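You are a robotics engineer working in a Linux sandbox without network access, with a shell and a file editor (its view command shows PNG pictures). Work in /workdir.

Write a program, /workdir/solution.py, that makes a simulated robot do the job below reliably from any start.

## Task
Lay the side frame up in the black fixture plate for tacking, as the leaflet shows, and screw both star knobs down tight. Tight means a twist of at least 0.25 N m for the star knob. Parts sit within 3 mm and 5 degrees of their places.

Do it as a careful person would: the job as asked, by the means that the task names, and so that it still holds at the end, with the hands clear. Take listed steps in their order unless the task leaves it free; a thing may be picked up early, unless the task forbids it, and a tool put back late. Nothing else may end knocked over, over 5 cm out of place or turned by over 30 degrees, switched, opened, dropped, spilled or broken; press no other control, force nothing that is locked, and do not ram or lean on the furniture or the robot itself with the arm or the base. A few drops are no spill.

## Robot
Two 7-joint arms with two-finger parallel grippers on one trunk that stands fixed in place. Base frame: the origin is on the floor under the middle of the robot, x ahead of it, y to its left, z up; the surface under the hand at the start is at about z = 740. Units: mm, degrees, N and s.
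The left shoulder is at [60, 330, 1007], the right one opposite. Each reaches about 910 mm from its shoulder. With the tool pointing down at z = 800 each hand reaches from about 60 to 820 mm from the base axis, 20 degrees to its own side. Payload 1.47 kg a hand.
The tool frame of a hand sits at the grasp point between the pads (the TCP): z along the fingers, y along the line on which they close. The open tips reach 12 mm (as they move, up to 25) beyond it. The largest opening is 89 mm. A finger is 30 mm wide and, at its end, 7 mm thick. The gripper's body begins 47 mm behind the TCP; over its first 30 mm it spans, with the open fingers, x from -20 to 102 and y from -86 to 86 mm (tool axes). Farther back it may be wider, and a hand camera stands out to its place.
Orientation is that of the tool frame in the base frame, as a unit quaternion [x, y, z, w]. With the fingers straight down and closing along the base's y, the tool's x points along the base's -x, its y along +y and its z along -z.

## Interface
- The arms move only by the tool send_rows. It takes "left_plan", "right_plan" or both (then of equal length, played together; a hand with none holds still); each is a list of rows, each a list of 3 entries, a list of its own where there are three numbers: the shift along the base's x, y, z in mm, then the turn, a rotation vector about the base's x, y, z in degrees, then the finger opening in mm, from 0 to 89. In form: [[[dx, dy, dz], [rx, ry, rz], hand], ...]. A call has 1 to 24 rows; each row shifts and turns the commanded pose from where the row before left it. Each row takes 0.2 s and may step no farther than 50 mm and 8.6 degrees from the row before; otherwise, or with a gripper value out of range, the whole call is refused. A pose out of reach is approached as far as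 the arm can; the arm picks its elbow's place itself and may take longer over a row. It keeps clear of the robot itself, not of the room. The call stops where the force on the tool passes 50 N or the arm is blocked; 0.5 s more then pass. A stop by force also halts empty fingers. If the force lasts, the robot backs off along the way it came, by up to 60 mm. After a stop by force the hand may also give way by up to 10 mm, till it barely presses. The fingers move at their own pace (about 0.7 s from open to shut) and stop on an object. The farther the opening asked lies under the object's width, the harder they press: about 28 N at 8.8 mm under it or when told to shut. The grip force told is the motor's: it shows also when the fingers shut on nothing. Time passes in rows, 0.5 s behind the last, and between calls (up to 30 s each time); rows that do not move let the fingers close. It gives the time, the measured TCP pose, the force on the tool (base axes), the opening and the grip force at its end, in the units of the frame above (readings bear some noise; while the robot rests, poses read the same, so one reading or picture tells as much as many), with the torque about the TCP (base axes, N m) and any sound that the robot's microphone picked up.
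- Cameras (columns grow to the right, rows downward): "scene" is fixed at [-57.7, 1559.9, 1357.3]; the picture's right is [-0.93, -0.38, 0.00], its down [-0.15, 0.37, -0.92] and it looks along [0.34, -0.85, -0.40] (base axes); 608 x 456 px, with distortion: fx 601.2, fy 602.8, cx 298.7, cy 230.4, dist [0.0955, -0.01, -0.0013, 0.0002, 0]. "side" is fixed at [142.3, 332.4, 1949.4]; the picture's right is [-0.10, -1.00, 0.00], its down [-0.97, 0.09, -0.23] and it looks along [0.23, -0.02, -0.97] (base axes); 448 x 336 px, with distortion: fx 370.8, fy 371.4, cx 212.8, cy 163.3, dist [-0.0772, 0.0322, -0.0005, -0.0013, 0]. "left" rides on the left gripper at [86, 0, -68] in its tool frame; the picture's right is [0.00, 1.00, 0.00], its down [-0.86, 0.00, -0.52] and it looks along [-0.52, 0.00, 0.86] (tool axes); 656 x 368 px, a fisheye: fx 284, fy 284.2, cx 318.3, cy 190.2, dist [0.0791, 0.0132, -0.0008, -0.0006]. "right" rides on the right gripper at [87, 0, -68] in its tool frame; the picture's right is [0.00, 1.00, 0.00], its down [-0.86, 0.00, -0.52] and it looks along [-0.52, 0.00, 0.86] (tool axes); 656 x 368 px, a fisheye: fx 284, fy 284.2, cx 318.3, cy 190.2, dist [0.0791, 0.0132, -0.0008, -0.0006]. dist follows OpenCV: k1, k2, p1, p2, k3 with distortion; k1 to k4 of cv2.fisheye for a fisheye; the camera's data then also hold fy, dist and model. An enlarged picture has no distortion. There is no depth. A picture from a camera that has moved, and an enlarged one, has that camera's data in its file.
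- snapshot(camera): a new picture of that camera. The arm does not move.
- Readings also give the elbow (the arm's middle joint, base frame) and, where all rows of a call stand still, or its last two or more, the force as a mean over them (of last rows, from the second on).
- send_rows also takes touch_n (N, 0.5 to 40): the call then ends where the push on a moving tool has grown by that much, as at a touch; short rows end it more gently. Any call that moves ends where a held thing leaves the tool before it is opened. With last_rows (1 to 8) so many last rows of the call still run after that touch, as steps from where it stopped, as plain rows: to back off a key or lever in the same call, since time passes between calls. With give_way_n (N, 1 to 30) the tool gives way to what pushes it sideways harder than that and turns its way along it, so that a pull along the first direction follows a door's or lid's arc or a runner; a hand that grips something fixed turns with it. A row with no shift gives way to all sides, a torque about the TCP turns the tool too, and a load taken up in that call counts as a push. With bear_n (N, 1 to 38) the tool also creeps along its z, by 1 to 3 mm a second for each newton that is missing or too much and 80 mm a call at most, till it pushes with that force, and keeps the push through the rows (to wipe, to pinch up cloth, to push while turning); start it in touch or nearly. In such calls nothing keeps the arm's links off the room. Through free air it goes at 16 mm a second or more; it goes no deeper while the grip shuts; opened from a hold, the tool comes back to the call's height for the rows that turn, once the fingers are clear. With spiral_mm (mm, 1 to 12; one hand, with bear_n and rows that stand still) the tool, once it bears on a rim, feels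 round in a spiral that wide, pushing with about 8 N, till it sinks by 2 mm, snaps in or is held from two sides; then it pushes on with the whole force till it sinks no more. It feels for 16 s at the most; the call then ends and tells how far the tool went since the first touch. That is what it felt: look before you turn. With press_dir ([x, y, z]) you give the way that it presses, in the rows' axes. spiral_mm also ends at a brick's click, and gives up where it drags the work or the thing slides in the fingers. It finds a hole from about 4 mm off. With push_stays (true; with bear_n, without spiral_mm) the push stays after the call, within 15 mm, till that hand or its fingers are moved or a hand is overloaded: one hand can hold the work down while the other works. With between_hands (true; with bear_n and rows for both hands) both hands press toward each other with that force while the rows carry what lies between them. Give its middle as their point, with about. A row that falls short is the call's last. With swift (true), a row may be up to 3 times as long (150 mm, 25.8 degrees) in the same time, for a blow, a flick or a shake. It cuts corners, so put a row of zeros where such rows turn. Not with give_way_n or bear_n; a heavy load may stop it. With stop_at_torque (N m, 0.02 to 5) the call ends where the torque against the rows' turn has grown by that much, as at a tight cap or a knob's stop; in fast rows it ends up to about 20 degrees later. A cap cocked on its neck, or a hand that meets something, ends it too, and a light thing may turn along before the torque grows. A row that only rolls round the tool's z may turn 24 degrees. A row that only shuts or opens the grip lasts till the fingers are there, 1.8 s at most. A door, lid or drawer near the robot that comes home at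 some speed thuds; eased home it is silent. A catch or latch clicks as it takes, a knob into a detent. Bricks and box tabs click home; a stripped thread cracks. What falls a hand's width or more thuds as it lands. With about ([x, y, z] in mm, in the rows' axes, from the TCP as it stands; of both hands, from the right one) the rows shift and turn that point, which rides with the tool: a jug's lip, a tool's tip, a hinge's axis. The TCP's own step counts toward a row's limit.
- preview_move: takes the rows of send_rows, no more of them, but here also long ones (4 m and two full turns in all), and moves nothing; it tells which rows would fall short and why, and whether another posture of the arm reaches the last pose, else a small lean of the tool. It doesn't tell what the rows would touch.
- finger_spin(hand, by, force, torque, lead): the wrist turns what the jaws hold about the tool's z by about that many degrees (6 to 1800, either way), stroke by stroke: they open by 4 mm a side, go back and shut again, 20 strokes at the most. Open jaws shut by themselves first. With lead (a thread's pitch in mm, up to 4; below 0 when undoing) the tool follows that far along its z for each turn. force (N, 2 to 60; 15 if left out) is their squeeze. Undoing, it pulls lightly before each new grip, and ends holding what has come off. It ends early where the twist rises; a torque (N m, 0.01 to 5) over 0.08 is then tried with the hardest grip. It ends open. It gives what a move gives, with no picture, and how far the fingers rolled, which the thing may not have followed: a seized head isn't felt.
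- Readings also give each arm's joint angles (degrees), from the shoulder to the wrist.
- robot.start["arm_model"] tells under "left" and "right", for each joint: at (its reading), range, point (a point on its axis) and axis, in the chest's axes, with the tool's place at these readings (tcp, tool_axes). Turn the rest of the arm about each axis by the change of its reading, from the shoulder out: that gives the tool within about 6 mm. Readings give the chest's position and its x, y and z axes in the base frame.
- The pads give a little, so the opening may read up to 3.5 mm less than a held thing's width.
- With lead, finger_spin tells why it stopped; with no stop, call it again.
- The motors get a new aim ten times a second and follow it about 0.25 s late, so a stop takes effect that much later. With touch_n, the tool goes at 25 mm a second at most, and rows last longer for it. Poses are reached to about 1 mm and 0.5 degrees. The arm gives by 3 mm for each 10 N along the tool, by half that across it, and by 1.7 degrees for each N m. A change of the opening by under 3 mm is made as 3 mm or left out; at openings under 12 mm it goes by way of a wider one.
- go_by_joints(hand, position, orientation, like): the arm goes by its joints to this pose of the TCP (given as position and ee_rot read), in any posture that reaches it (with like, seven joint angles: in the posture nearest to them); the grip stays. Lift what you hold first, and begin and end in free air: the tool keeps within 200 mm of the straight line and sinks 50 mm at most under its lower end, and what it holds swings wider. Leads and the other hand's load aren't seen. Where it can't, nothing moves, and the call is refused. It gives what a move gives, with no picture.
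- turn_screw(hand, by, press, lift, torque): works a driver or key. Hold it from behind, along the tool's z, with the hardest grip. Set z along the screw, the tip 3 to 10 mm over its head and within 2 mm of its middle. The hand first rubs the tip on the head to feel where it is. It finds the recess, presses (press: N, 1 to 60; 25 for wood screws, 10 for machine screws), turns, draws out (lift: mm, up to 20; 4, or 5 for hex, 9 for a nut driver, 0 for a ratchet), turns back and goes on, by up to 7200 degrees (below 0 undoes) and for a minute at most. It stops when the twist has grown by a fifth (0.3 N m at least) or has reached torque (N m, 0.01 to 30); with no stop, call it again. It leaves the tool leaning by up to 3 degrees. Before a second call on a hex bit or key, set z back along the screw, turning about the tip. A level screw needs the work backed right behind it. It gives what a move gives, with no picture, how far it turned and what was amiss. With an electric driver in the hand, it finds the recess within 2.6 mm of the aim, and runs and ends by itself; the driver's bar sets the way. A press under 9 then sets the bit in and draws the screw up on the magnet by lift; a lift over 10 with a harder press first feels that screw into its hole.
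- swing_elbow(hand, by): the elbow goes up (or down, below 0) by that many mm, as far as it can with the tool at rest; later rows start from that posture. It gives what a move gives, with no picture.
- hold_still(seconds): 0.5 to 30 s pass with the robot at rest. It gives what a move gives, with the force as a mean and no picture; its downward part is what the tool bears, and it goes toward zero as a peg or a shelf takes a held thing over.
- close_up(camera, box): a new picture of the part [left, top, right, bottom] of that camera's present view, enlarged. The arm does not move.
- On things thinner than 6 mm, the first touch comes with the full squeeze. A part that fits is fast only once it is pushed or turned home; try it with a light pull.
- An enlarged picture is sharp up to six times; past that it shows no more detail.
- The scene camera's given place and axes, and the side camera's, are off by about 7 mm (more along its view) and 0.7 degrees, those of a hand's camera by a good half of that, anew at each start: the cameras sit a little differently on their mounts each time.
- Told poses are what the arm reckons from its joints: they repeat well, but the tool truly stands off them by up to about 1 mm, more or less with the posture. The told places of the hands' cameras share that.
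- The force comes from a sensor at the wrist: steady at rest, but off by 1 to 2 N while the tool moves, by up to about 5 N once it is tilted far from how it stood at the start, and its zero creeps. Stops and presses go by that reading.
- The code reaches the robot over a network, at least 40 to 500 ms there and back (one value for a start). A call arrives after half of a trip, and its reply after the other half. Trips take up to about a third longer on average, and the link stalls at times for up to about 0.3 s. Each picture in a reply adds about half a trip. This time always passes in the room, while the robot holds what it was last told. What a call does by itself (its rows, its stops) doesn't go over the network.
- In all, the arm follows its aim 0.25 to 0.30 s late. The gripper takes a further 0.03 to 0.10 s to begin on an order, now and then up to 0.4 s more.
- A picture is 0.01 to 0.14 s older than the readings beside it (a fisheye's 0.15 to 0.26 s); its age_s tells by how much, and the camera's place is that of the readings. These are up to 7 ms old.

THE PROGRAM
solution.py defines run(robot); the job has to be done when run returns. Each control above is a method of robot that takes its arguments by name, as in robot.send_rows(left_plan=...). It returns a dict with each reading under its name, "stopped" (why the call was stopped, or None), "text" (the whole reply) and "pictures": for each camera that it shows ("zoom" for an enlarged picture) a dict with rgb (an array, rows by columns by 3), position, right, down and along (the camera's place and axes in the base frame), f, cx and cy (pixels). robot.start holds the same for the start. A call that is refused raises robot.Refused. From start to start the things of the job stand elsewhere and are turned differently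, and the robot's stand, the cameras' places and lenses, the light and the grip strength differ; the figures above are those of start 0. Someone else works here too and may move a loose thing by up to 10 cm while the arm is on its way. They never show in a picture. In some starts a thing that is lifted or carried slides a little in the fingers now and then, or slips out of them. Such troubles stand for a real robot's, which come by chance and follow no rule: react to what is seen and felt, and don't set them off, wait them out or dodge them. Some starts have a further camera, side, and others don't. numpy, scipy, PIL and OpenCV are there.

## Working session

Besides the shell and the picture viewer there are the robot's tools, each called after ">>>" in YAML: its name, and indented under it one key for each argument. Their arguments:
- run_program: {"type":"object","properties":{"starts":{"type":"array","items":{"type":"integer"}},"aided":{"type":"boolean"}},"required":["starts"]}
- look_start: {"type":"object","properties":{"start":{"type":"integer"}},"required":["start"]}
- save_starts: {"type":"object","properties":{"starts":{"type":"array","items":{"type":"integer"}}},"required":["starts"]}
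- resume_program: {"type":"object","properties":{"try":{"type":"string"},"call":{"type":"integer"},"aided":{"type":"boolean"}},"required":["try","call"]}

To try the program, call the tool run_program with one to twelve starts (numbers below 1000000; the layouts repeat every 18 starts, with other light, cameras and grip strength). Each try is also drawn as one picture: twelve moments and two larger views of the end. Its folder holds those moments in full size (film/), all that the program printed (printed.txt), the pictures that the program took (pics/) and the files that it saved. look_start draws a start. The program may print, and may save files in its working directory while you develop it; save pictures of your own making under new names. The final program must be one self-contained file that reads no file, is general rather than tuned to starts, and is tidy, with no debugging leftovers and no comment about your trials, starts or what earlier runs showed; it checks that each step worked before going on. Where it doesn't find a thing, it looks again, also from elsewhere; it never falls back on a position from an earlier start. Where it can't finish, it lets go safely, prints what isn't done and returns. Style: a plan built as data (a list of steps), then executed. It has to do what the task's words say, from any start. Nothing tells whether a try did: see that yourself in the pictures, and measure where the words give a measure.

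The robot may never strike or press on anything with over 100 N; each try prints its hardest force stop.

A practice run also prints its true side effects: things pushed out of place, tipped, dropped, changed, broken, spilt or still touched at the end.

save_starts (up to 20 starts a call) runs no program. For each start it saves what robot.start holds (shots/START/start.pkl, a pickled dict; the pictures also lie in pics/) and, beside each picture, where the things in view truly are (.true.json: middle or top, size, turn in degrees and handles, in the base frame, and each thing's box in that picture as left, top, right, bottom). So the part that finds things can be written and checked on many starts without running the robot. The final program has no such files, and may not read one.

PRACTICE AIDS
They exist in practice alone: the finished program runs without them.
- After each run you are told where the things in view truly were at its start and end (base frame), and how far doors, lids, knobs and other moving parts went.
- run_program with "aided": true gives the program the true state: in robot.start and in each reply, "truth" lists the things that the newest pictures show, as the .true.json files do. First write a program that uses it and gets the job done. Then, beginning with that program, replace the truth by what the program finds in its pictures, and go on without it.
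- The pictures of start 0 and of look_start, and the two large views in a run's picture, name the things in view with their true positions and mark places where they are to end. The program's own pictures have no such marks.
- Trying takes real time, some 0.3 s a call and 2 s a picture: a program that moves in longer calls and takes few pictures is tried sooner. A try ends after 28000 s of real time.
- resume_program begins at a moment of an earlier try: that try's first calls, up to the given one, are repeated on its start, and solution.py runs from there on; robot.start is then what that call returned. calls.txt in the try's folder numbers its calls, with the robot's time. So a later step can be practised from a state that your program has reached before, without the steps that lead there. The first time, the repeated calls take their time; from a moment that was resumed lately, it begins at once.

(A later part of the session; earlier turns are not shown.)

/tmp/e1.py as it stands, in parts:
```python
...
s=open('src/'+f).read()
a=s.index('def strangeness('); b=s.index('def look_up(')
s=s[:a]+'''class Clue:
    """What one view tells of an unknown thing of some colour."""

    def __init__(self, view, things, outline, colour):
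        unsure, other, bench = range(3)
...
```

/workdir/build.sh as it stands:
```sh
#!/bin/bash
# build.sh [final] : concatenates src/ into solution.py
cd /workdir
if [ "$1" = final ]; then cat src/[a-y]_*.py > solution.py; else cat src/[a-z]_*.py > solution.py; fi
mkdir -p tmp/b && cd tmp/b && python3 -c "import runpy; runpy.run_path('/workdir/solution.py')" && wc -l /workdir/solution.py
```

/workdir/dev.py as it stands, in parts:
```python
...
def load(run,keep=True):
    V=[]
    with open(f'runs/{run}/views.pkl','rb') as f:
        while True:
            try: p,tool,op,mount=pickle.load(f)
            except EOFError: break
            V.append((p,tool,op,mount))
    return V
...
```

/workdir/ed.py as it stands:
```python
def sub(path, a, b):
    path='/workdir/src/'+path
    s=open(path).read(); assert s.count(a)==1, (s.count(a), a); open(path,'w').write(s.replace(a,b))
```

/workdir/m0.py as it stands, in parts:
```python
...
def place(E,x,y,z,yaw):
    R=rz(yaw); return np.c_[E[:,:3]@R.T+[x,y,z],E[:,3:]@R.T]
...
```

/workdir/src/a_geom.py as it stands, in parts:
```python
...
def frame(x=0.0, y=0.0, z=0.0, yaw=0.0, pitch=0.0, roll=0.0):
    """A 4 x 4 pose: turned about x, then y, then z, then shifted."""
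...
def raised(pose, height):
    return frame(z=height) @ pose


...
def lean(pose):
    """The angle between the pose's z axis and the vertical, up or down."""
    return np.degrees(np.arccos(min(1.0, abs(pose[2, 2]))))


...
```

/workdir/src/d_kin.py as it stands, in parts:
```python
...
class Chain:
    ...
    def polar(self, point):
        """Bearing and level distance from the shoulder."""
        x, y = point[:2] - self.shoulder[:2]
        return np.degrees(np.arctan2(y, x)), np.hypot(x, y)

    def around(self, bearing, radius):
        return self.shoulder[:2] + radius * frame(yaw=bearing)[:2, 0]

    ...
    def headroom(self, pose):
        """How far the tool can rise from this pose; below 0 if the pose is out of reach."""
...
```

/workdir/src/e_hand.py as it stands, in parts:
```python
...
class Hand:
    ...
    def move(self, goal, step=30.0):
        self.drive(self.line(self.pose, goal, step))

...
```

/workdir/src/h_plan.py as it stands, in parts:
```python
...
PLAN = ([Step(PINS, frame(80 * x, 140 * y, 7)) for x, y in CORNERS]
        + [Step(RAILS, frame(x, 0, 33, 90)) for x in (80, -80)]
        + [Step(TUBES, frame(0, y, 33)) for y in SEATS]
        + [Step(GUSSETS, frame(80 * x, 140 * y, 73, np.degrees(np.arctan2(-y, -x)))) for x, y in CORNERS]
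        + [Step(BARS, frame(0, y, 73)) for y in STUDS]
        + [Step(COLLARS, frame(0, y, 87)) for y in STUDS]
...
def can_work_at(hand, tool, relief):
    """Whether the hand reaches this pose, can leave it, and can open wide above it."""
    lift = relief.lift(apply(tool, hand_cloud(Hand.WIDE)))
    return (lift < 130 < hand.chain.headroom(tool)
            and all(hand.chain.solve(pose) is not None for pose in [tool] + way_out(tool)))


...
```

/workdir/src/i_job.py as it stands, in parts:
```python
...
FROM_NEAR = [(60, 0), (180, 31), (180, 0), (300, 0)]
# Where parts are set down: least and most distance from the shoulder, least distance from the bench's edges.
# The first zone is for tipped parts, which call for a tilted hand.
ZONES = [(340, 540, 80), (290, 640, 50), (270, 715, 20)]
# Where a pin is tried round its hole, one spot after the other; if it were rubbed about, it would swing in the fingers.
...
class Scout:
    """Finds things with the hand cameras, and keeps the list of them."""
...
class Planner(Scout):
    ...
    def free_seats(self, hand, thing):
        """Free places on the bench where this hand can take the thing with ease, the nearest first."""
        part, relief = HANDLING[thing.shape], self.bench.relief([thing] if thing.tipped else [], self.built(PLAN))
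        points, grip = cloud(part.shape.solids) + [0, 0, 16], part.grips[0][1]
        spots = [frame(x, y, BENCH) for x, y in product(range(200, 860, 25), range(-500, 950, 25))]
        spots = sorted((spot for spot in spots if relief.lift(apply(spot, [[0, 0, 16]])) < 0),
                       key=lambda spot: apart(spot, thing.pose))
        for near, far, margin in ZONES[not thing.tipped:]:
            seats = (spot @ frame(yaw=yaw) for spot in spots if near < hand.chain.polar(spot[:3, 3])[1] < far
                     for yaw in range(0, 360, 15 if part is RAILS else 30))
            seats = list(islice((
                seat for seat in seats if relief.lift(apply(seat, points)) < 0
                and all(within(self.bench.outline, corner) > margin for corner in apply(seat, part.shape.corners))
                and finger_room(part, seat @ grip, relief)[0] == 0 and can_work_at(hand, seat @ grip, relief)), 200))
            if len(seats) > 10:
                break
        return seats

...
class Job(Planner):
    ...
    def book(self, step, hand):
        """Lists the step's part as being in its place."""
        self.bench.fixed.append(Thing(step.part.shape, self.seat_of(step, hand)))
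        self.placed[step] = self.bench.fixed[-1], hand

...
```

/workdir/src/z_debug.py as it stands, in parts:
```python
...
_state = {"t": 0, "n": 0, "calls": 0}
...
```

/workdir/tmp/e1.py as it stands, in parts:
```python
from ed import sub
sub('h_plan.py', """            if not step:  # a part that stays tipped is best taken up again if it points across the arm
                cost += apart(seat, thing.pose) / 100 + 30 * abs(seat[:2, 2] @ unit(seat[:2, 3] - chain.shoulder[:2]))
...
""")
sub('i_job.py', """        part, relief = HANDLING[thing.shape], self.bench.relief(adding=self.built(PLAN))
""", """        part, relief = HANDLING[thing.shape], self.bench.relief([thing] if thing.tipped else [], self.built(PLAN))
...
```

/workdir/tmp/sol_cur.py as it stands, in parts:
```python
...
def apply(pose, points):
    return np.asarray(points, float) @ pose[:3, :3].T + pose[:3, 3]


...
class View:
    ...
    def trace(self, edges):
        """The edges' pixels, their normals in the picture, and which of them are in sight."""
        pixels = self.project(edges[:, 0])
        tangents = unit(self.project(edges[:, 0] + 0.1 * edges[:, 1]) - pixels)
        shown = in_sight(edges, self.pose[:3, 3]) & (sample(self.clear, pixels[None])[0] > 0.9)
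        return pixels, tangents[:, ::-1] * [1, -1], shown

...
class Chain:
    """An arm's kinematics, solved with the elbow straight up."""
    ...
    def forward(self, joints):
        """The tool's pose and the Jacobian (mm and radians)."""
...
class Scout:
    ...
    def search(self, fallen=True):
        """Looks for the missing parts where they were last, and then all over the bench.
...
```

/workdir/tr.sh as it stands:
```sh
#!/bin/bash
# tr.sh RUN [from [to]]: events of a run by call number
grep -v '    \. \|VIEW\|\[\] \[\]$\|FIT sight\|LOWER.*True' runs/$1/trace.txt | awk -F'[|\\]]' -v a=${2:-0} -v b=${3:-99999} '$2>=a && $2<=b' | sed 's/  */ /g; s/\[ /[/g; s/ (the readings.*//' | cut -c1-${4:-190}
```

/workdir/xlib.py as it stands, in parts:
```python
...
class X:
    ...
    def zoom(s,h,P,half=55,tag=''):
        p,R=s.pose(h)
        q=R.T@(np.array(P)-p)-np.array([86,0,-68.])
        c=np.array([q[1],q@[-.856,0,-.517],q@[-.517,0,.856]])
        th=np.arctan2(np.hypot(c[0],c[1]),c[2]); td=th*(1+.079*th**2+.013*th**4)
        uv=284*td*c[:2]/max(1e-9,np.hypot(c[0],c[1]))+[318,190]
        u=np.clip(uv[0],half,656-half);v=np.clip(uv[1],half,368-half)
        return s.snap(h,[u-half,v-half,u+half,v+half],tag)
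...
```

```bash
cd /workdir; cat src/a_geom.py; cat src/g_bench.py; sed -n 120,213p src/z_debug.py; cat ed.py
```

```text
"""Lays the side frame up in the fixture plate and screws both star knobs down.

The hand cameras are calibrated on the plate and survey the bench. Then the steps
of PLAN are carried out: each part is looked at closely, gripped, felt home and
checked by eye, and each knob is turned till its twist reads tight. A part that
cannot be taken to its place directly is first set down elsewhere; one that has
been moved or has fallen is searched for, and the frame is taken apart again as
far as is needed to get it back. Units: mm, degrees, N.
"""
from collections import Counter
from contextlib import suppress
from dataclasses import dataclass, replace
from functools import cached_property, lru_cache
from itertools import islice, product, takewhile

import cv2
import numpy as np
from scipy import ndimage
from scipy.optimize import least_squares
from scipy.spatial import ConvexHull
from scipy.spatial.transform import Rotation

BENCH = 740.0
THREAD_PITCH = 1.5
TIGHT = 0.38  # N m; the task asks for 0.25


class Trouble(Exception):
    """A step did not work; it may be tried again."""


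class Lost(Trouble):
    """A part is not where it was thought to be, but probably near that pose."""

    def __init__(self, message, where):
        super().__init__(message)
        self.where = where[:3, 3]


# ---------------------------------------------------------------- geometry

def frame(x=0.0, y=0.0, z=0.0, yaw=0.0, pitch=0.0, roll=0.0):
    """A 4 x 4 pose: turned about x, then y, then z, then shifted."""
    pose = np.eye(4)
    if yaw or pitch or roll:
        pose[:3, :3] = Rotation.from_euler("ZYX", [yaw, pitch, roll], degrees=True).as_matrix()
    pose[:3, 3] = x, y, z
    return pose


def nudge(six):
    """The pose given by a shift and a rotation vector, or a pose for each of many."""
    pose = np.tile(np.eye(4), (*six.shape[:-1], 1, 1))
    pose[..., :3, :3] = Rotation.from_rotvec(six[..., 3:], degrees=True).as_matrix()
    pose[..., :3, 3] = six[..., :3]
    return pose


def unit(vectors):
    return vectors / np.maximum(np.linalg.norm(vectors, axis=-1, keepdims=True), 1e-9)


def turn_of(matrix):
    return Rotation.from_matrix(matrix[:3, :3]).as_rotvec(degrees=True)


def apply(pose, points):
    return np.asarray(points, float) @ pose[:3, :3].T + pose[:3, 3]


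def apply_each(poses, points):
    return points @ np.swapaxes(poses[:, :3, :3], 1, 2) + poses[:, None, :3, 3]


def raised(pose, height):
    return frame(z=height) @ pose


def between(start, goal, share):
    step = inverse(start) @ goal
    return start @ nudge(share * np.r_[step[:3, 3], turn_of(step)])


def heading(pose):
    """The turn about the vertical, read from the pose's y axis."""
    return np.degrees(np.arctan2(-pose[0, 1], pose[1, 1]))


def lean(pose):
    """The angle between the pose's z axis and the vertical, up or down."""
    return np.degrees(np.arccos(min(1.0, abs(pose[2, 2]))))


def wrap(angle, period=360.0):
    return (angle + period / 2) % period - period / 2


def apart(a, b):
    """The level distance between two poses."""
    return np.linalg.norm(a[:2, 3] - b[:2, 3])


def within(outline, point):
    """How far the point lies inside the outline."""
    return cv2.pointPolygonTest(outline.astype(np.float32), (float(point[0]), float(point[1])), True)


def distance(a, b):
    """How far two poses differ, with a degree counted as two millimetres."""
    return np.linalg.norm(np.r_[a[:3, 3] - b[:3, 3], 2 * turn_of(inverse(a) @ b)])


inverse = np.linalg.inv
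UP = np.array([0, 0, 1.0])
DOWN = frame(pitch=180)


def pointing_down(x, y, z, yaw, tilt=0.0):
    """A tool pose; a positive tilt lifts the camera and turns its view downward."""
    return frame(x, y, z, yaw) @ DOWN @ frame(pitch=tilt)


# ---------------------------------------------------------------- the bench

class Bench:
    """What is known to stand where."""

    def __init__(self, hands):
        self.fixed = [Thing(COLUMN, frame(*hand.chain.shoulder[:2], BENCH)) for hand in hands]
        self.loose = []
        self.leads = []    # points near which a missing part was last known to be
        self.refuted = []  # things that a closer look did not bear out
        self.outline = None

    def relief(self, without=(), adding=()):
        return Relief([thing for thing in (*self.fixed, *self.loose, *adding) if thing not in without], self.outline)

    def map_outline(self, views, plate):
        """The bench's top is the green that reaches up to the plate."""
        chart = Chart([100, -800], [1100, 1100], 4)
        green = ndimage.binary_opening(chart.picture(views, "green", BENCH) > 0.6, iterations=3)
        labels, _ = ndimage.label(chart.paint(green.astype(np.uint8), apply(plate, 1.4 * PLATE.corners), 1))
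        top = np.argwhere(green & (labels == np.argmax(np.bincount(labels[green]))))
        self.outline = cv2.convexHull((chart.low + chart.step * top).astype(np.float32))[:, 0]

    def forget(self, thing):
        self.fixed, self.loose = ([other for other in things if other is not thing]
                                  for things in (self.fixed, self.loose))

    def lose(self, thing):
        """Forgets a thing, so that it is looked for anew from where it was."""
        self.forget(thing)
        self.leads.append(apply(thing.pose, thing.shape.middle))

    def strike_off(self, views):
        """Forgets the loose things that ought to be in plain view, but are not there; tells whether it did."""
        count = len(self.loose)
        for thing in self.loose:
            plain = [view for view in views if unit(view.pose[:3, 3] - thing.pose[:3, 3])[2] > 0.8
                     and support([view], thing.shape.edges, thing.pose)[1] > 0.55 and not thing.tipped]
            if plain and all(confirm(view, thing, 5) is None for view in plain):
                self.lose(thing)
        return len(self.loose) < count

    def thing_at(self, views, shape, pose):
        """The thing that the views show at this pose; if it was refuted there before, it cannot lie flat."""
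        if shape.holes and not shows_holes(views, shape, pose):
            pose = shape.rolled(pose, (90, -90))
        flat = frame(*pose[:2, 3], BENCH, heading(pose))
        is_flat = np.linalg.norm(apply(pose, shape.corners) - apply(flat, shape.corners), axis=1).max() < 4
        is_refuted = any(thing.shape is shape and apart(thing.pose, flat) < 5 for thing in self.refuted)
        return Thing(shape, flat) if is_flat and not is_refuted else Thing(shape, pose, tipped=True)

    def find(self, views, shape, count):
        """Up to count things of this shape, not yet known, that stand freely on the bench."""
        chart = Chart(self.outline.min(axis=0) - 60, self.outline.max(axis=0) + 60, 2)
        taken = [solid for thing in self.fixed + self.loose for solid in thing.solids]
        peaks = [pose for _, pose in candidates(views, shape, chart, taken) if within(self.outline, pose[:3, 3]) > -15]
        results = [examine(views, shape, pose) for pose in peaks[:count + 6]]
        found = []
        for sureness, pose in sorted(results, key=lambda result: -result[0]):
            if sureness > 0.55 and len(found) < count:
                if np.mean(self.relief(adding=found).height(apply(pose, shape.outline[:, 0])) > BENCH + 2) < 0.1:
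                    found.append(self.thing_at(views, shape, pose))
        return found

    def clues(self, views, shape):
        return [Clue(view, self.fixed + self.loose, self.outline, shape.tints[0]) for view in views]

    def strange_spot(self, views, shape, centre, but):
        """Where the views most plainly show something unknown of the shape's colour, or None."""
        points, strange = strange_points(self.clues(views, shape), self.relief(), centre, 300)
        strange -= np.linalg.norm(points[:, :2] - centre[:2], axis=1) / 1500
        for spot in but:
            strange[np.linalg.norm(points[:, :2] - spot[:2], axis=1) < 45] = 0
        return points[np.argmax(strange)] if strange.max() > 0.45 else None

    def find_fallen(self, views, shape, spot):
        """The thing of this shape that lies about the spot in any pose, or None."""
        clues, relief = self.clues(views, shape), self.relief()
        results = [fit_any_pose(clues, shape, relief, spot) for _ in range(2)]
        pose, sureness = max(results, key=lambda result: result[1])
        leaflet = Relief([thing for thing in self.fixed if thing.shape is LEAFLET], self.outline)
        is_printed = leaflet.height(apply(pose, shape.middle)) > BENCH
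        return None if sureness < 0.34 or is_printed else self.thing_at(views, shape, pose)
    if h.part is KNOBS and KNOB_OFF and key not in _dropped:
        _dropped.add(key); h.held = h.held @ frame(yaw=_rng.uniform(0, 360)) @ frame(KNOB_OFF); h.held[:3, :3] = DOWN[:3, :3]; dbg("OFFSET knob", h.held[:3, 3])
    if h.part is PINS and PIN_OFF and key not in _dropped:
        _dropped.add(key); d = np.array([_rng.choice([-1, 1]) * _rng.uniform(1.5, 4), _rng.normal() * 0.8, 0]) * (_rng.random() < 0.7); s = _rng.uniform(13, 22) * (_rng.random() < 0.5)
        h.held = h.held @ frame(d[0], d[1], s); dbg("OFFSET pin", d, s)
    if h.part is TUBES and TUBE_OFF:
        d = TUBE_OFF * _rng.choice([-1, 1]); h.held = h.held @ frame(-d); dbg("OFFSET", d * seat[0, 0])
_wrap(Job, "put", _off)
_wrap(Hand, "is_fast", lambda h: h.pose[2, 3], lambda x, r, h: dbg("FAST", r, round(h.pose[2, 3] - x, 1)))
_wrap(Hand, "bearing_side", None, lambda x, r, h: dbg("BEARS", r))
_wrap(Bench, "strange_spot", None, lambda x, r, b, v, s, c, but: dbg("SPOT", s.name, [w.number for w in v], r))
_rng = np.random.default_rng()
_dropped = set()
_drive2 = Hand.drive
def _dd(h, poses):
    key = _state.get("step")
    if h.part and len(poses) > 6 and key not in _dropped and "travel" in [f.name for f in _tb.extract_stack(limit=3)]:
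        _dropped.add(key)
        if _rng.random() < DROP.get(h.part.shape.name, 0):
            legs = zip([h.pose] + poses, poses); poses = [p for a, b in legs for p in h.line(a, b)]
            n = int(_rng.integers(1, len(poses))); name = h.part.shape.name
            if n > 8: _drive2(h, poses[:n - 8]); poses = poses[n - 8:]; n = 8
            seq = poses[:n + 2]; w = h.part.width
            rows = [[(b[:3, 3] - a[:3, 3]).tolist(), turn_of(b @ inverse(a)).tolist(), float(h.opening if k < n - 2 else w + 8)] for k, (a, b) in enumerate(zip([h.pose] + seq, seq))]
            h.part = None; h.opening = w + 8
            h.note(h.robot.send_rows(**{h.side + "_plan": rows}))
            dbg("INJECTED", name, _p(h.pose))
            raise Lost(f"the {name} was dropped for a test", h.pose)
    _drive2(h, poses)
Hand.drive = _dd
_wrap(Job, "attempt", lambda j, s: _state.update(step=s))
_run = run
def run(robot):
    try: _run(_Spy(robot))
    except Exception:
        dbg(_tb.format_exc()); print("CRASH", _tb.format_exc()[-400:])
_wrap(Hand, "weigh", None, lambda x, r, h, tare: dbg("WEIGH", round((h.moment - tare) @ h.pose[:3, 1], 2)))
_wrap(Hand, "is_tight", None, lambda x, r, h, tare: dbg("TIGHT", r, round(h.moment[2] - tare[2], 2)))
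_wrap(Hand, "is_caught", None, lambda x, r, h: dbg("CAUGHT", r))
RAILDROP = 0
_drive3 = Hand.drive
def _rd(h, poses):
    key = ("rail", _state.get("step"))
    if RAILDROP and h.part is RAILS and len(poses) > 4 and key not in _dropped and _tb.extract_stack(limit=2)[0].name == "travel":
        _dropped.add(key)
        if _rng.random() > RAILDROP: return _drive3(h, poses)
        _dropped.add(key[1])
        n = int(_rng.integers(1, len(poses))); _drive3(h, poses[:n]); level = h.pose
        roll = _rng.choice([-1, 1]) * _rng.uniform(25, 50)
        try:
            if roll: _drive3(h, [raised(level, 12), raised(level, 25) @ frame(roll=roll)])
        except Lost: raise
        except Trouble: pass
        h.release(80); h.send([h.pose] * 3); where = h.pose
        _drive3(h, [raised(level, 70)])
        dbg("INJECTED rail", roll, _p(where))
        raise Lost("the rail was dropped for a test", where)
    _drive3(h, poses)
Hand.drive = _rd
UPTO = 0
FLIP = 0
_sh = shows_holes
def shows_holes(*a):
    _state["flips"] = _state.get("flips", 0) + 1
    return _state["flips"] > FLIP and _sh(*a)
if UPTO:
    _wrap(Job, "carry_out", lambda j: setattr(j, "to_do", PLAN[:UPTO]))
_wrap(Bench, "thing_at", None, lambda x, r, b, v, s, p: r.tipped and dbg("TIPPED", s.name, _p(r.pose), "z", r.pose[:3, 2], [w.number for w in v]))

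_wrap(Job, "take_back", None, lambda x, r, j, near: dbg("TAKE_BACK", r and j.to_do[0]))
CELL = {}
_put = Job.put
def _cell(j, h, seat):
    name = h.part.shape.name
    if name in CELL:
        x, y = CELL.pop(name); y *= np.sign((inverse(j.plates[h]) @ seat)[1, 3])
        spot = frame(*(j.plates[h] @ frame(x, y))[:2, 3], seat[2, 3] + 30, heading(seat))
        h.travel(h.holding_at(spot), j.bench.relief()); h.release(h.part.width + 12); h.send([h.pose] * 3)
        dbg("INJECTED into cell", name, _p(h.pose))
        raise Lost(f"the {name} was dropped into the frame for a test", h.pose)
    return _put(j, h, seat)
Job.put = _cell

LIMIT = 2300
_search = Scout.search
def _se(j, fallen=True):
    if LIMIT and j.working.time - _state.setdefault("t0", j.working.time) > LIMIT: raise SystemError("debug time limit")
    return _search(j, fallen)
Scout.search = _se
_lr = Scout.look_round
def _lr2(j, *a):
    if LIMIT and j.working.time - _state.setdefault("t0", j.working.time) > LIMIT: raise SystemError("debug time limit")
    return _lr(j, *a)
Scout.look_round = _lr2
def sub(path, a, b):
    path='/workdir/src/'+path
    s=open(path).read(); assert s.count(a)==1, (s.count(a), a); open(path,'w').write(s.replace(a,b))
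```

```bash
cd /workdir; cp tmp/solution_final3.py tmp/sol_cur.py; cat > t70.py <<'E'
import sys,re,glob,pickle,numpy as np
sys.path.insert(0,'tmp'); from sol_cur import *
st=pickle.load(open(sorted(glob.glob('runs/050*/bench.pkl'))[0],'rb'))['start']
ch={s[0]:Chain(st,s) for s in('left','right')}
out=[];low=[]
for f in sorted(glob.glob('runs/0[34]*/trace.txt')+glob.glob('runs/050*/trace.txt')):
    m=1e9
    for l in open(f):
        g=re.search(r'\. ([lr]) \[.*?\] J \[(.*?)\]',l)
        if g:
            j=np.array(g[2].split(),float)
            if j[0]>45:
                c=ch[g[1]]; w=apply(c.forward(j)[0],c.WRIST); m=min(m,np.linalg.norm(w[:2]-c.shoulder[:2]*[1,-1]))
        g=re.search(r'LOWER pin True off \[(.*?)\]',l)
        if g: low.append(float(g[1].split()[2]))
    out.append(round(m))
print(sorted(out)[:25],len(out))
print(np.histogram(low,[-20,-5,-2,-1,0,1,2,3,4,6,9,13,30]))
E
timeout 200 python3 t70.py
cat > solution.py <<'E'
def run(robot):
    print(robot.start.get("text"))
    robot.close_up(camera="right", box=[200, 110, 440, 350])
    robot.close_up(camera="left", box=[200, 110, 440, 350])
    robot.snapshot(camera="scene")
E
```

```text
[138, 138, 139, 144, 148, 152, 153, 159, 164, 166, 166, 167, 169, 173, 179, 188, 190, 190, 191, 192, 201, 205, 213, 235, 236] 51
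(array([ 0,  0,  0, 68, 83,  1,  2,  1,  0,  0,  0, 15]), array([-20,  -5,  -2,  -1,   0,   1,   2,   3,   4,   6,   9,  13,  30]))
```

>>> resume_program:
  try: "053_start251"
  call: 157

```text
start 251: the program ran to its end; ended at 365 s after 3 calls; force stops 0; side effects: fx pin2 is still touched; picture: runs/055_start251/film.png
truly, at the start (base frame, mm): locating pin middle [305.0, -48.0, 782.0], turned 11.0 degrees; corner gusset middle [273.0, 361.0, 751.0], turned -100.0 degrees; locating pin middle [602.0, 35.0, 782.0], turned -22.0 degrees; corner gusset middle [416.0, 367.0, 751.0], turned -80.0 degrees; locating pin middle [551.0, -372.0, 782.0], turned 59.0 degrees; corner gusset middle [533.0, 361.0, 751.0], turned -161.0 degrees; locating pin middle [576.0, -321.0, 782.0], turned 75.0 degrees; corner gusset middle [300.0, 87.0, 751.0], turned 91.0 degrees; short cross tube middle [413.0, -396.0, 760.0], turned -35.0 degrees; short cross tube middle [601.0, -120.0, 760.0], turned 87.0 degrees; short cross tube middle [286.0, -383.0, 760.0], turned -127.0 degrees; drilled rail middle [373.0, 450.0, 760.0], turned 0.0 degrees; clamp bar middle [303.0, -227.0, 747.0], turned 156.0 degrees; thrust collar middle [282.0, 181.0, 746.0], turned 88.0 degrees; drilled rail middle [449.0, 551.0, 760.0], turned 13.0 degrees; clamp bar middle [452.0, -189.0, 747.0], turned -96.0 degrees
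truly, at the end (base frame, mm): locating pin middle [535.0, -40.0, 789.0], turned 27.0 degrees; corner gusset middle [273.0, 361.0, 751.0], turned -100.0 degrees; locating pin middle [535.0, 240.0, 789.0], turned -4.0 degrees; corner gusset middle [416.0, 367.0, 751.0], turned -80.0 degrees; locating pin middle [384.0, -32.0, 800.0], turned 112.0 degrees; corner gusset middle [533.0, 361.0, 751.0], turned -161.0 degrees; locating pin middle [374.0, 240.0, 789.0], turned 135.0 degrees; corner gusset middle [300.0, 87.0, 751.0], turned 91.0 degrees; short cross tube middle [413.0, -396.0, 760.0], turned -35.0 degrees; short cross tube middle [601.0, -120.0, 760.0], turned 87.0 degrees; short cross tube middle [286.0, -383.0, 760.0], turned -127.0 degrees; drilled rail middle [373.0, 450.0, 760.0], turned 0.0 degrees; clamp bar middle [303.0, -227.0, 747.0], turned 156.0 degrees; thrust collar middle [282.0, 181.0, 746.0], turned 88.0 degrees; drilled rail middle [449.0, 551.0, 760.0], turned 13.0 degrees; clamp bar middle [452.0, -189.0, 747.0], turned -96.0 degrees
t: 363.9
left_position: [301.1, 639.4, 1070.7]
left_ee_rot: [0.906, -0.423, -0.001, 0.003]
left_wrist_force: [-0.2, 0.3, 0.6]
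left_moment: [-0.05, -0.04, 0.0]
left_opening: 88.3
left_grasp_force: 0.1
left_joint angles: [-20.7, -18.8, -26.3, 116.7, -8.4, 80.7, -94.5]
left_elbow: [5.0, 334.1, 1300.0]
right_position: [381.6, -34.4, 818.7]
right_ee_rot: [0.924, 0.382, 0.011, -0.003]
right_wrist_force: [0.1, -0.1, 0.1]
right_moment: [-0.03, 0.06, 0.02]
right_opening: 10.0
right_grasp_force: 27.6
right_joint angles: [18.3, 7.7, 24.2, 136.1, -5.7, 35.6, 1.9]
right_elbow: [136.1, -282.0, 1291.1]
right joints allow a turn about the tool's z of: [170.0, -180.0]
chest position: [-0.0, 0.2, 1007.1]
chest axes: [[1.0, 0.0, 0.0], [0.0, 1.0, 0.0], [0.0, 0.0, 1.0]]
stopped in row 8 (right hand): the force on the tool changed by as much as was asked; the commanded pose now lies on the row's line, as far along as the tool got
```

```bash
cd /workdir; cp tmp/solution_final3.py solution.py; d=$(ls -d runs/055*); ls $d/pics; python3 - <<'E'
import cv2,glob,numpy as np
ps=sorted(glob.glob('runs/055*/pics/*zoom.png'))
cv2.imwrite('tmp/a.png',np.hstack([cv2.resize(cv2.imread(p),(600,600)) for p in ps]))
E
```

```text
188_zoom.json
188_zoom.png
189_zoom.json
189_zoom.png
190_scene.json
190_scene.png
```

View /workdir/tmp/a.png

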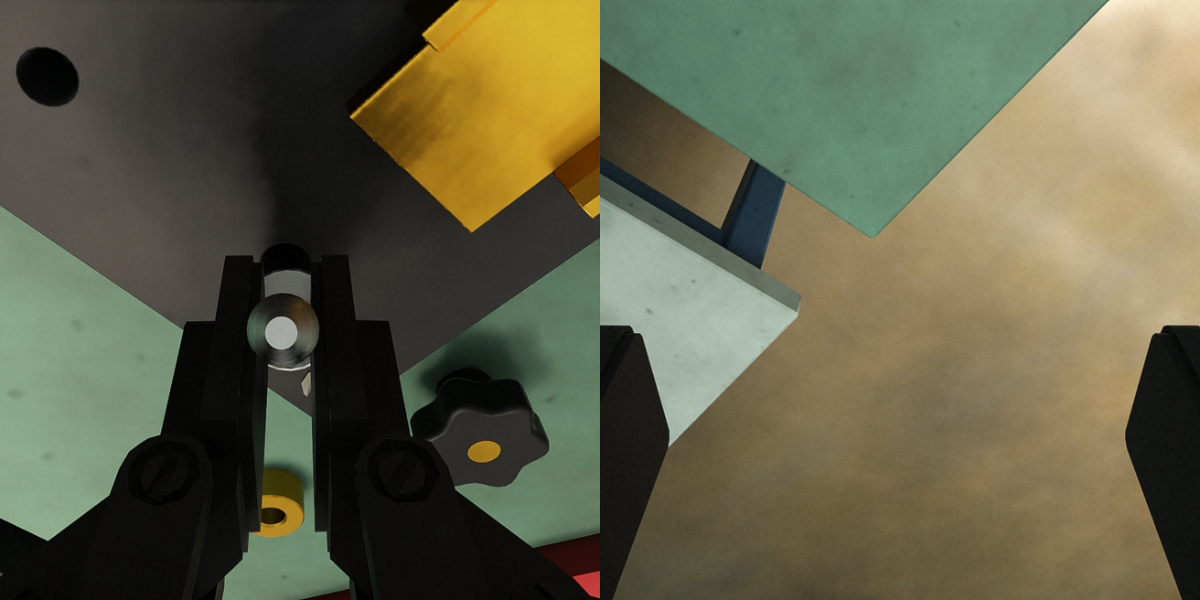

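```bash
cd /workdir; cat > t71.py <<'E'
import sys,re,glob,pickle,numpy as np
sys.path.insert(0,'tmp'); from sol_cur import *
st=pickle.load(open(sorted(glob.glob('runs/050*/bench.pkl'))[0],'rb'))['start']
ch={s[0]:Chain(st,s) for s in('left','right')}
out=[]
for f in sorted(glob.glob('runs/0[234]*/trace.txt')+glob.glob('runs/050*/trace.txt')):
    m=(1e9,)
    for l in open(f):
        g=re.search(r'\. ([lr]) \[(.*?)\] J \[(.*?)\]',l)
        if g:
            j=np.array(g[3].split(),float); p=np.array(g[2].split(),float)
            if j[0]>40 and p[2]<830:
                c=ch[g[1]]; w=apply(c.forward(j)[0],c.WRIST); m=min(m,(round(np.linalg.norm(w[:2]-c.shoulder[:2]*[1,-1])),f[5:17],g[1],p.tolist(),round(w[2])))
    out.append(m)
for m in sorted(out)[:14]: print(m)
print(len(out))
E
timeout 200 python3 t71.py; grep -h "other arm" runs/*/trace.txt | cut -c1-200 | head; grep -n "COLUMN" src/*.py
```

```text
(139, '022_start55/', 'r', [205.6, 338.4, 821.5, -120.1, 0.1], 1068)
(140, '020_start52/', 'l', [252.6, -344.7, 786.0, 162.5, 12.2], 1028)
(140, '028_start109', 'r', [205.6, 341.2, 781.8, -119.7, 0.1], 1030)
(144, '031_start127', 'r', [205.5, 341.1, 781.8, -120.4, 0.1], 1036)
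(148, '050_start163', 'r', [206.6, 341.8, 822.8, -120.0, 0.3], 1069)
(153, '049_start156', 'r', [348.5, 203.8, 824.0, 176.2, 45.8], 999)
(157, '045_start146', 'r', [308.5, 331.7, 826.1, -0.0, 19.3], 1059)
(163, '046_start146', 'r', [308.8, 330.6, 770.3, 0.1, 18.9], 1002)
(166, '031_start124', 'l', [275.0, -351.2, 787.2, 162.9, 11.6], 1032)
(166, '050_start160', 'l', [274.5, -352.0, 786.3, 162.6, 12.2], 1033)
(190, '020_start38/', 'r', [232.6, 236.6, 825.1, -79.9, 0.5], 1080)
(190, '025_start45/', 'l', [336.7, -86.1, 792.4, 43.6, 46.0], 958)
(201, '047_start146', 'r', [262.7, 349.6, 825.5, -86.9, 9.9], 1069)
(205, '045_start151', 'l', [228.5, -215.9, 803.1, 105.1, 0.1], 1046)
96
src/b_parts.py:150:COLUMN = Shape("arm's column", "metal", 0, [], [rim(disc(52), 0)], [drum(52, 0, 360)])
src/g_bench.py:9:        self.fixed = [Thing(COLUMN, frame(*hand.chain.shoulder[:2], BENCH)) for hand in hands]
```

```bash
cd /workdir; cat > tmp/e70.py <<'E'
from ed import sub
sub('d_kin.py','''    def around(self, bearing, radius):''','''    def from_other_shoulder(self, point):
        return np.linalg.norm(point[:2] - self.shoulder[:2] * [1, -1])

    def meets_other_arm(self, pose):
        """A steeply tilted hand has its wrist at the height of the other shoulder, and has to keep off that."""
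        return lean(pose) > 35 and self.from_other_shoulder(apply(pose, self.WRIST)) < 210

    def around(self, bearing, radius):''')
sub('h_plan.py','''    return (lift < 130 < hand.chain.headroom(tool)
''','''    return (lift < 130 < hand.chain.headroom(tool) and not hand.chain.meets_other_arm(tool)
''')
sub('i_job.py','''# Where parts are set down: least and most distance from the shoulder, least distance from the bench's edges.
# The first zone is for tipped parts, which call for a tilted hand.
ZONES = [(340, 540, 80), (290, 640, 50), (270, 715, 20)]''','''# Where parts are set down: least and most distance from the shoulder, least distance from the other shoulder
# and from the bench's edges. The first zone is for tipped parts, which call for a tilted hand.
ZONES = [(340, 540, 450, 80), (290, 640, 0, 50), (270, 715, 0, 20)]''')
sub('i_job.py','''        for near, far, margin in ZONES[not thing.tipped:]:
            seats = (spot @ frame(yaw=yaw) for spot in spots if near < hand.chain.polar(spot[:3, 3])[1] < far
''','''        for near, far, berth, margin in ZONES[not thing.tipped:]:
            seats = (spot @ frame(yaw=yaw) for spot in spots if near < hand.chain.polar(spot[:3, 3])[1] < far
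                     and hand.chain.from_other_shoulder(spot[:3, 3]) > berth
''')
E
PYTHONPATH=. python3 tmp/e70.py; ./build.sh final; python3 lint.py; cp solution.py tmp/solution_final4.py
sed -i 's/^DROP = {.*/DROP = {}/' src/z_debug.py
cat > shim2.py <<'E'
import pickle, base64, subprocess, glob
subprocess.run(['./build.sh'])
b = pickle.load(open(sorted(glob.glob('runs/050*/bench.pkl'))[0], 'rb'))
st = {k: v for k, v in b['start'].items() if k in ('chest position', 'chest axes', 'arm_model')}
open('solution.py', 'a').write(f'''
import base64 as _b64
_ST = _pk.loads(_b64.b64decode({base64.b64encode(pickle.dumps(st))!r}))
LIMIT = 500
_s9 = Scout.search
def _first(j, fallen=True):
    if _state.get("began"): return _s9(j, fallen)
    _state["began"] = 1
    for step in PLAN[:4]:
        if step.place[0, 3] < 0 and step.place[1, 3] < 0: j.to_do = [step]
        else: j.book(step, j.left); j.home.add(step)
    j.bench.leads = [np.array([275., -70, 750])]
Scout.search = _first
_fp = Scout.find_plate
def _fp2(j):
    j.left.move(raised(j.left.pose, 60)); return _fp(j)
Scout.find_plate = _fp2
_run3 = run
def run(robot):
    for k, v in _ST.items(): robot.start.setdefault(k, v)
    _run3(robot)
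''')
E
python3 shim2.py
```

```text
2007 /workdir/solution.py
unused run
unused top run
2220 /workdir/solution.py
```

>>> resume_program:
  try: "053_start251"
  call: 222

```text
start 251: the program ran to its end; ended at 917 s after 156 calls; force stops 0; side effects: none; picture: runs/056_start251/film.png
truly, at the start (base frame, mm): locating pin middle [305.0, -48.0, 782.0], turned 11.0 degrees; corner gusset middle [273.0, 361.0, 751.0], turned -100.0 degrees; locating pin middle [602.0, 35.0, 782.0], turned -22.0 degrees; corner gusset middle [416.0, 367.0, 751.0], turned -80.0 degrees; locating pin middle [551.0, -372.0, 782.0], turned 59.0 degrees; corner gusset middle [533.0, 361.0, 751.0], turned -161.0 degrees; locating pin middle [576.0, -321.0, 782.0], turned 75.0 degrees; corner gusset middle [300.0, 87.0, 751.0], turned 91.0 degrees; short cross tube middle [413.0, -396.0, 760.0], turned -35.0 degrees; short cross tube middle [601.0, -120.0, 760.0], turned 87.0 degrees; short cross tube middle [286.0, -383.0, 760.0], turned -127.0 degrees; drilled rail middle [373.0, 450.0, 760.0], turned 0.0 degrees; clamp bar middle [303.0, -227.0, 747.0], turned 156.0 degrees; thrust collar middle [282.0, 181.0, 746.0], turned 88.0 degrees; drilled rail middle [449.0, 551.0, 760.0], turned 13.0 degrees; clamp bar middle [452.0, -189.0, 747.0], turned -96.0 degrees
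truly, at the end (base frame, mm): locating pin middle [535.0, -40.0, 789.0], turned 27.0 degrees; corner gusset middle [273.0, 361.0, 751.0], turned -100.0 degrees; locating pin middle [535.0, 240.0, 789.0], turned -4.0 degrees; corner gusset middle [416.0, 367.0, 751.0], turned -80.0 degrees; locating pin middle [375.0, -40.0, 789.0], turned -145.0 degrees; corner gusset middle [533.0, 361.0, 751.0], turned -161.0 degrees; locating pin middle [374.0, 240.0, 789.0], turned 135.0 degrees; corner gusset middle [300.0, 87.0, 751.0], turned 91.0 degrees; short cross tube middle [413.0, -396.0, 760.0], turned -35.0 degrees; short cross tube middle [601.0, -120.0, 760.0], turned 87.0 degrees; short cross tube middle [286.0, -383.0, 760.0], turned -127.0 degrees; drilled rail middle [425.0, 626.0, 760.0], turned 15.0 degrees; clamp bar middle [303.0, -227.0, 747.0], turned 156.0 degrees; thrust collar middle [282.0, 181.0, 746.0], turned 88.0 degrees; drilled rail middle [449.0, 551.0, 760.0], turned 13.0 degrees; clamp bar middle [452.0, -189.0, 747.0], turned -96.0 degrees
```

```bash
cd /workdir; cp tmp/solution_final3.py solution.py; ./tr.sh 056_start251 0 9999 200 | grep -v "FIND" | tail -30
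```

```text
[609|51] SURVEY [array([455.2, 99.5, 740. , 0. , 0. ]), array([453.3, 100.6, 740. , 0.1, 0. ])] [array([2.3 , 0.82, -2.31, 0.26, 0.24, 0.31]), array([-1.15, 2.56, -3.46, -0.03, 0.18, 0.72])] {'pin': 1
[609|51] STEP pin (-80, -140)
[642|59] SPOT pin [16, 17, 18] [279. -62. 755.]
[659|69] ANY pin [19, 20, 21, 22] spot [279. -62. 755.] sure 0.45 mid [261.43 -72.71 748.62] z [-0.84 -0.53 -0.07] truth None None None
[659|69] ANY pin [19, 20, 21, 22] spot [279. -62. 755.] sure 0.45 mid [261.34 -72.12 748.43] z [-0.87 -0.49 -0.09] truth None None None
[659|69] TIPPED pin [296.8 -50.3 751.7 17.7 85.8] z [-0.84 -0.53 -0.07] [19, 20, 21, 22]
[659|69] MOVE pin left ASIDE 80.3 pick [279.9 -61.3 768.1 32.4 5.8] 33 put [575. 420.9 770.7 -90. 3. ] 33
[741|96] SPOT pin [23, 24, 25] [575. 420. 755.]
[758|106] ANY pin [26, 27, 28, 29] spot [575. 420. 755.] sure 0.5 mid [576.03 439.58 748.45] z [0.03 1. -0.09] truth None None None
[758|106] ANY pin [26, 27, 28, 29] spot [575. 420. 755.] sure 0.5 mid [575.95 439.53 748.55] z [0.04 1. -0.08] truth None None None
[758|106] TIPPED pin [574.7 397.8 752.3 95.2 84.7] z [0.03 1. -0.09] [26, 27, 28, 29]
[797|110] FIT refit RAIL view 30 d [0.11 0.16 0. 0. 0. 0.01] sup [0.99 1. ]
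[797|110] MOVE rail left ASIDE 16.1 pick [372.5 450.1 782. 179.7 0. ] 51 put [425. 625. 782. -165. 0.] 51
[801|112] FIT refit RAIL view 31 d [0.48 -0.99 0. 0. 0. -0.1 ] sup [0.91 0.63]
[822|122] MOVE pin left ASIDE 45.4 pick [578.5 432. 770.9 87.5 55.6] 33 put [564.1 431.1 772.5 60. 40. ] 33
[876|139] FIT refit PIN view 32 d [-1.26 -0.3 0. 0. 0. -0. ] sup [1. 1.]
[876|139] MOVE pin left direct 0.0 pick [574.6 448.8 802.8 -165. 0. ] 21 put [375.2 -40.5 809.8 135. 0. ] 21
[879|141] FIT refit PIN view 33 d [-0.2 -0.51 0. 0. 0. -0. ] sup [0.83 1. ]
[904|152] SHORT [374.7 -40.2 804.2 135. 0.4] 17 "-40.1, -383.3, 1281.9]\nleft joints allow a turn about the tool's z of: [220.0, -170.0]\nchest position: [-0.2, 0.3, 1007.1]\nchest axes: [[1.0, 0.0, 0
```

```bash
cd /workdir; ./build.sh final; cmp solution.py tmp/solution_final4.py && md5sum solution.py; diff tmp/solution_final3.py solution.py; rm -rf tmp/src_v14; cp -r src tmp/src_v14
```

```text
2007 /workdir/solution.py
0468df0c794dcb67360f01b9e9f4f6b6  solution.py
622a623,629
>     def from_other_shoulder(self, point):
>         return np.linalg.norm(point[:2] - self.shoulder[:2] * [1, -1])
> 
>     def meets_other_arm(self, pose):
>         """A steeply tilted hand has its wrist at the height of the other shoulder, and has to keep off that."""
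>         return lean(pose) > 35 and self.from_other_shoulder(apply(pose, self.WRIST)) < 210
> 
1407c1414
<     return (lift < 130 < hand.chain.headroom(tool)
---
>     return (lift < 130 < hand.chain.headroom(tool) and not hand.chain.meets_other_arm(tool)
1486,1488c1493,1495
< # Where parts are set down: least and most distance from the shoulder, least distance from the bench's edges.
< # The first zone is for tipped parts, which call for a tilted hand.
< ZONES = [(340, 540, 80), (290, 640, 50), (270, 715, 20)]
---
> # Where parts are set down: least and most distance from the shoulder, least distance from the other shoulder
> # and from the bench's edges. The first zone is for tipped parts, which call for a tilted hand.
> ZONES = [(340, 540, 450, 80), (290, 640, 0, 50), (270, 715, 0, 20)]
1680c1687
<         for near, far, margin in ZONES[not thing.tipped:]:
---
>         for near, far, berth, margin in ZONES[not thing.tipped:]:
1681a1689
>                      and hand.chain.from_other_shoulder(spot[:3, 3]) > berth
```

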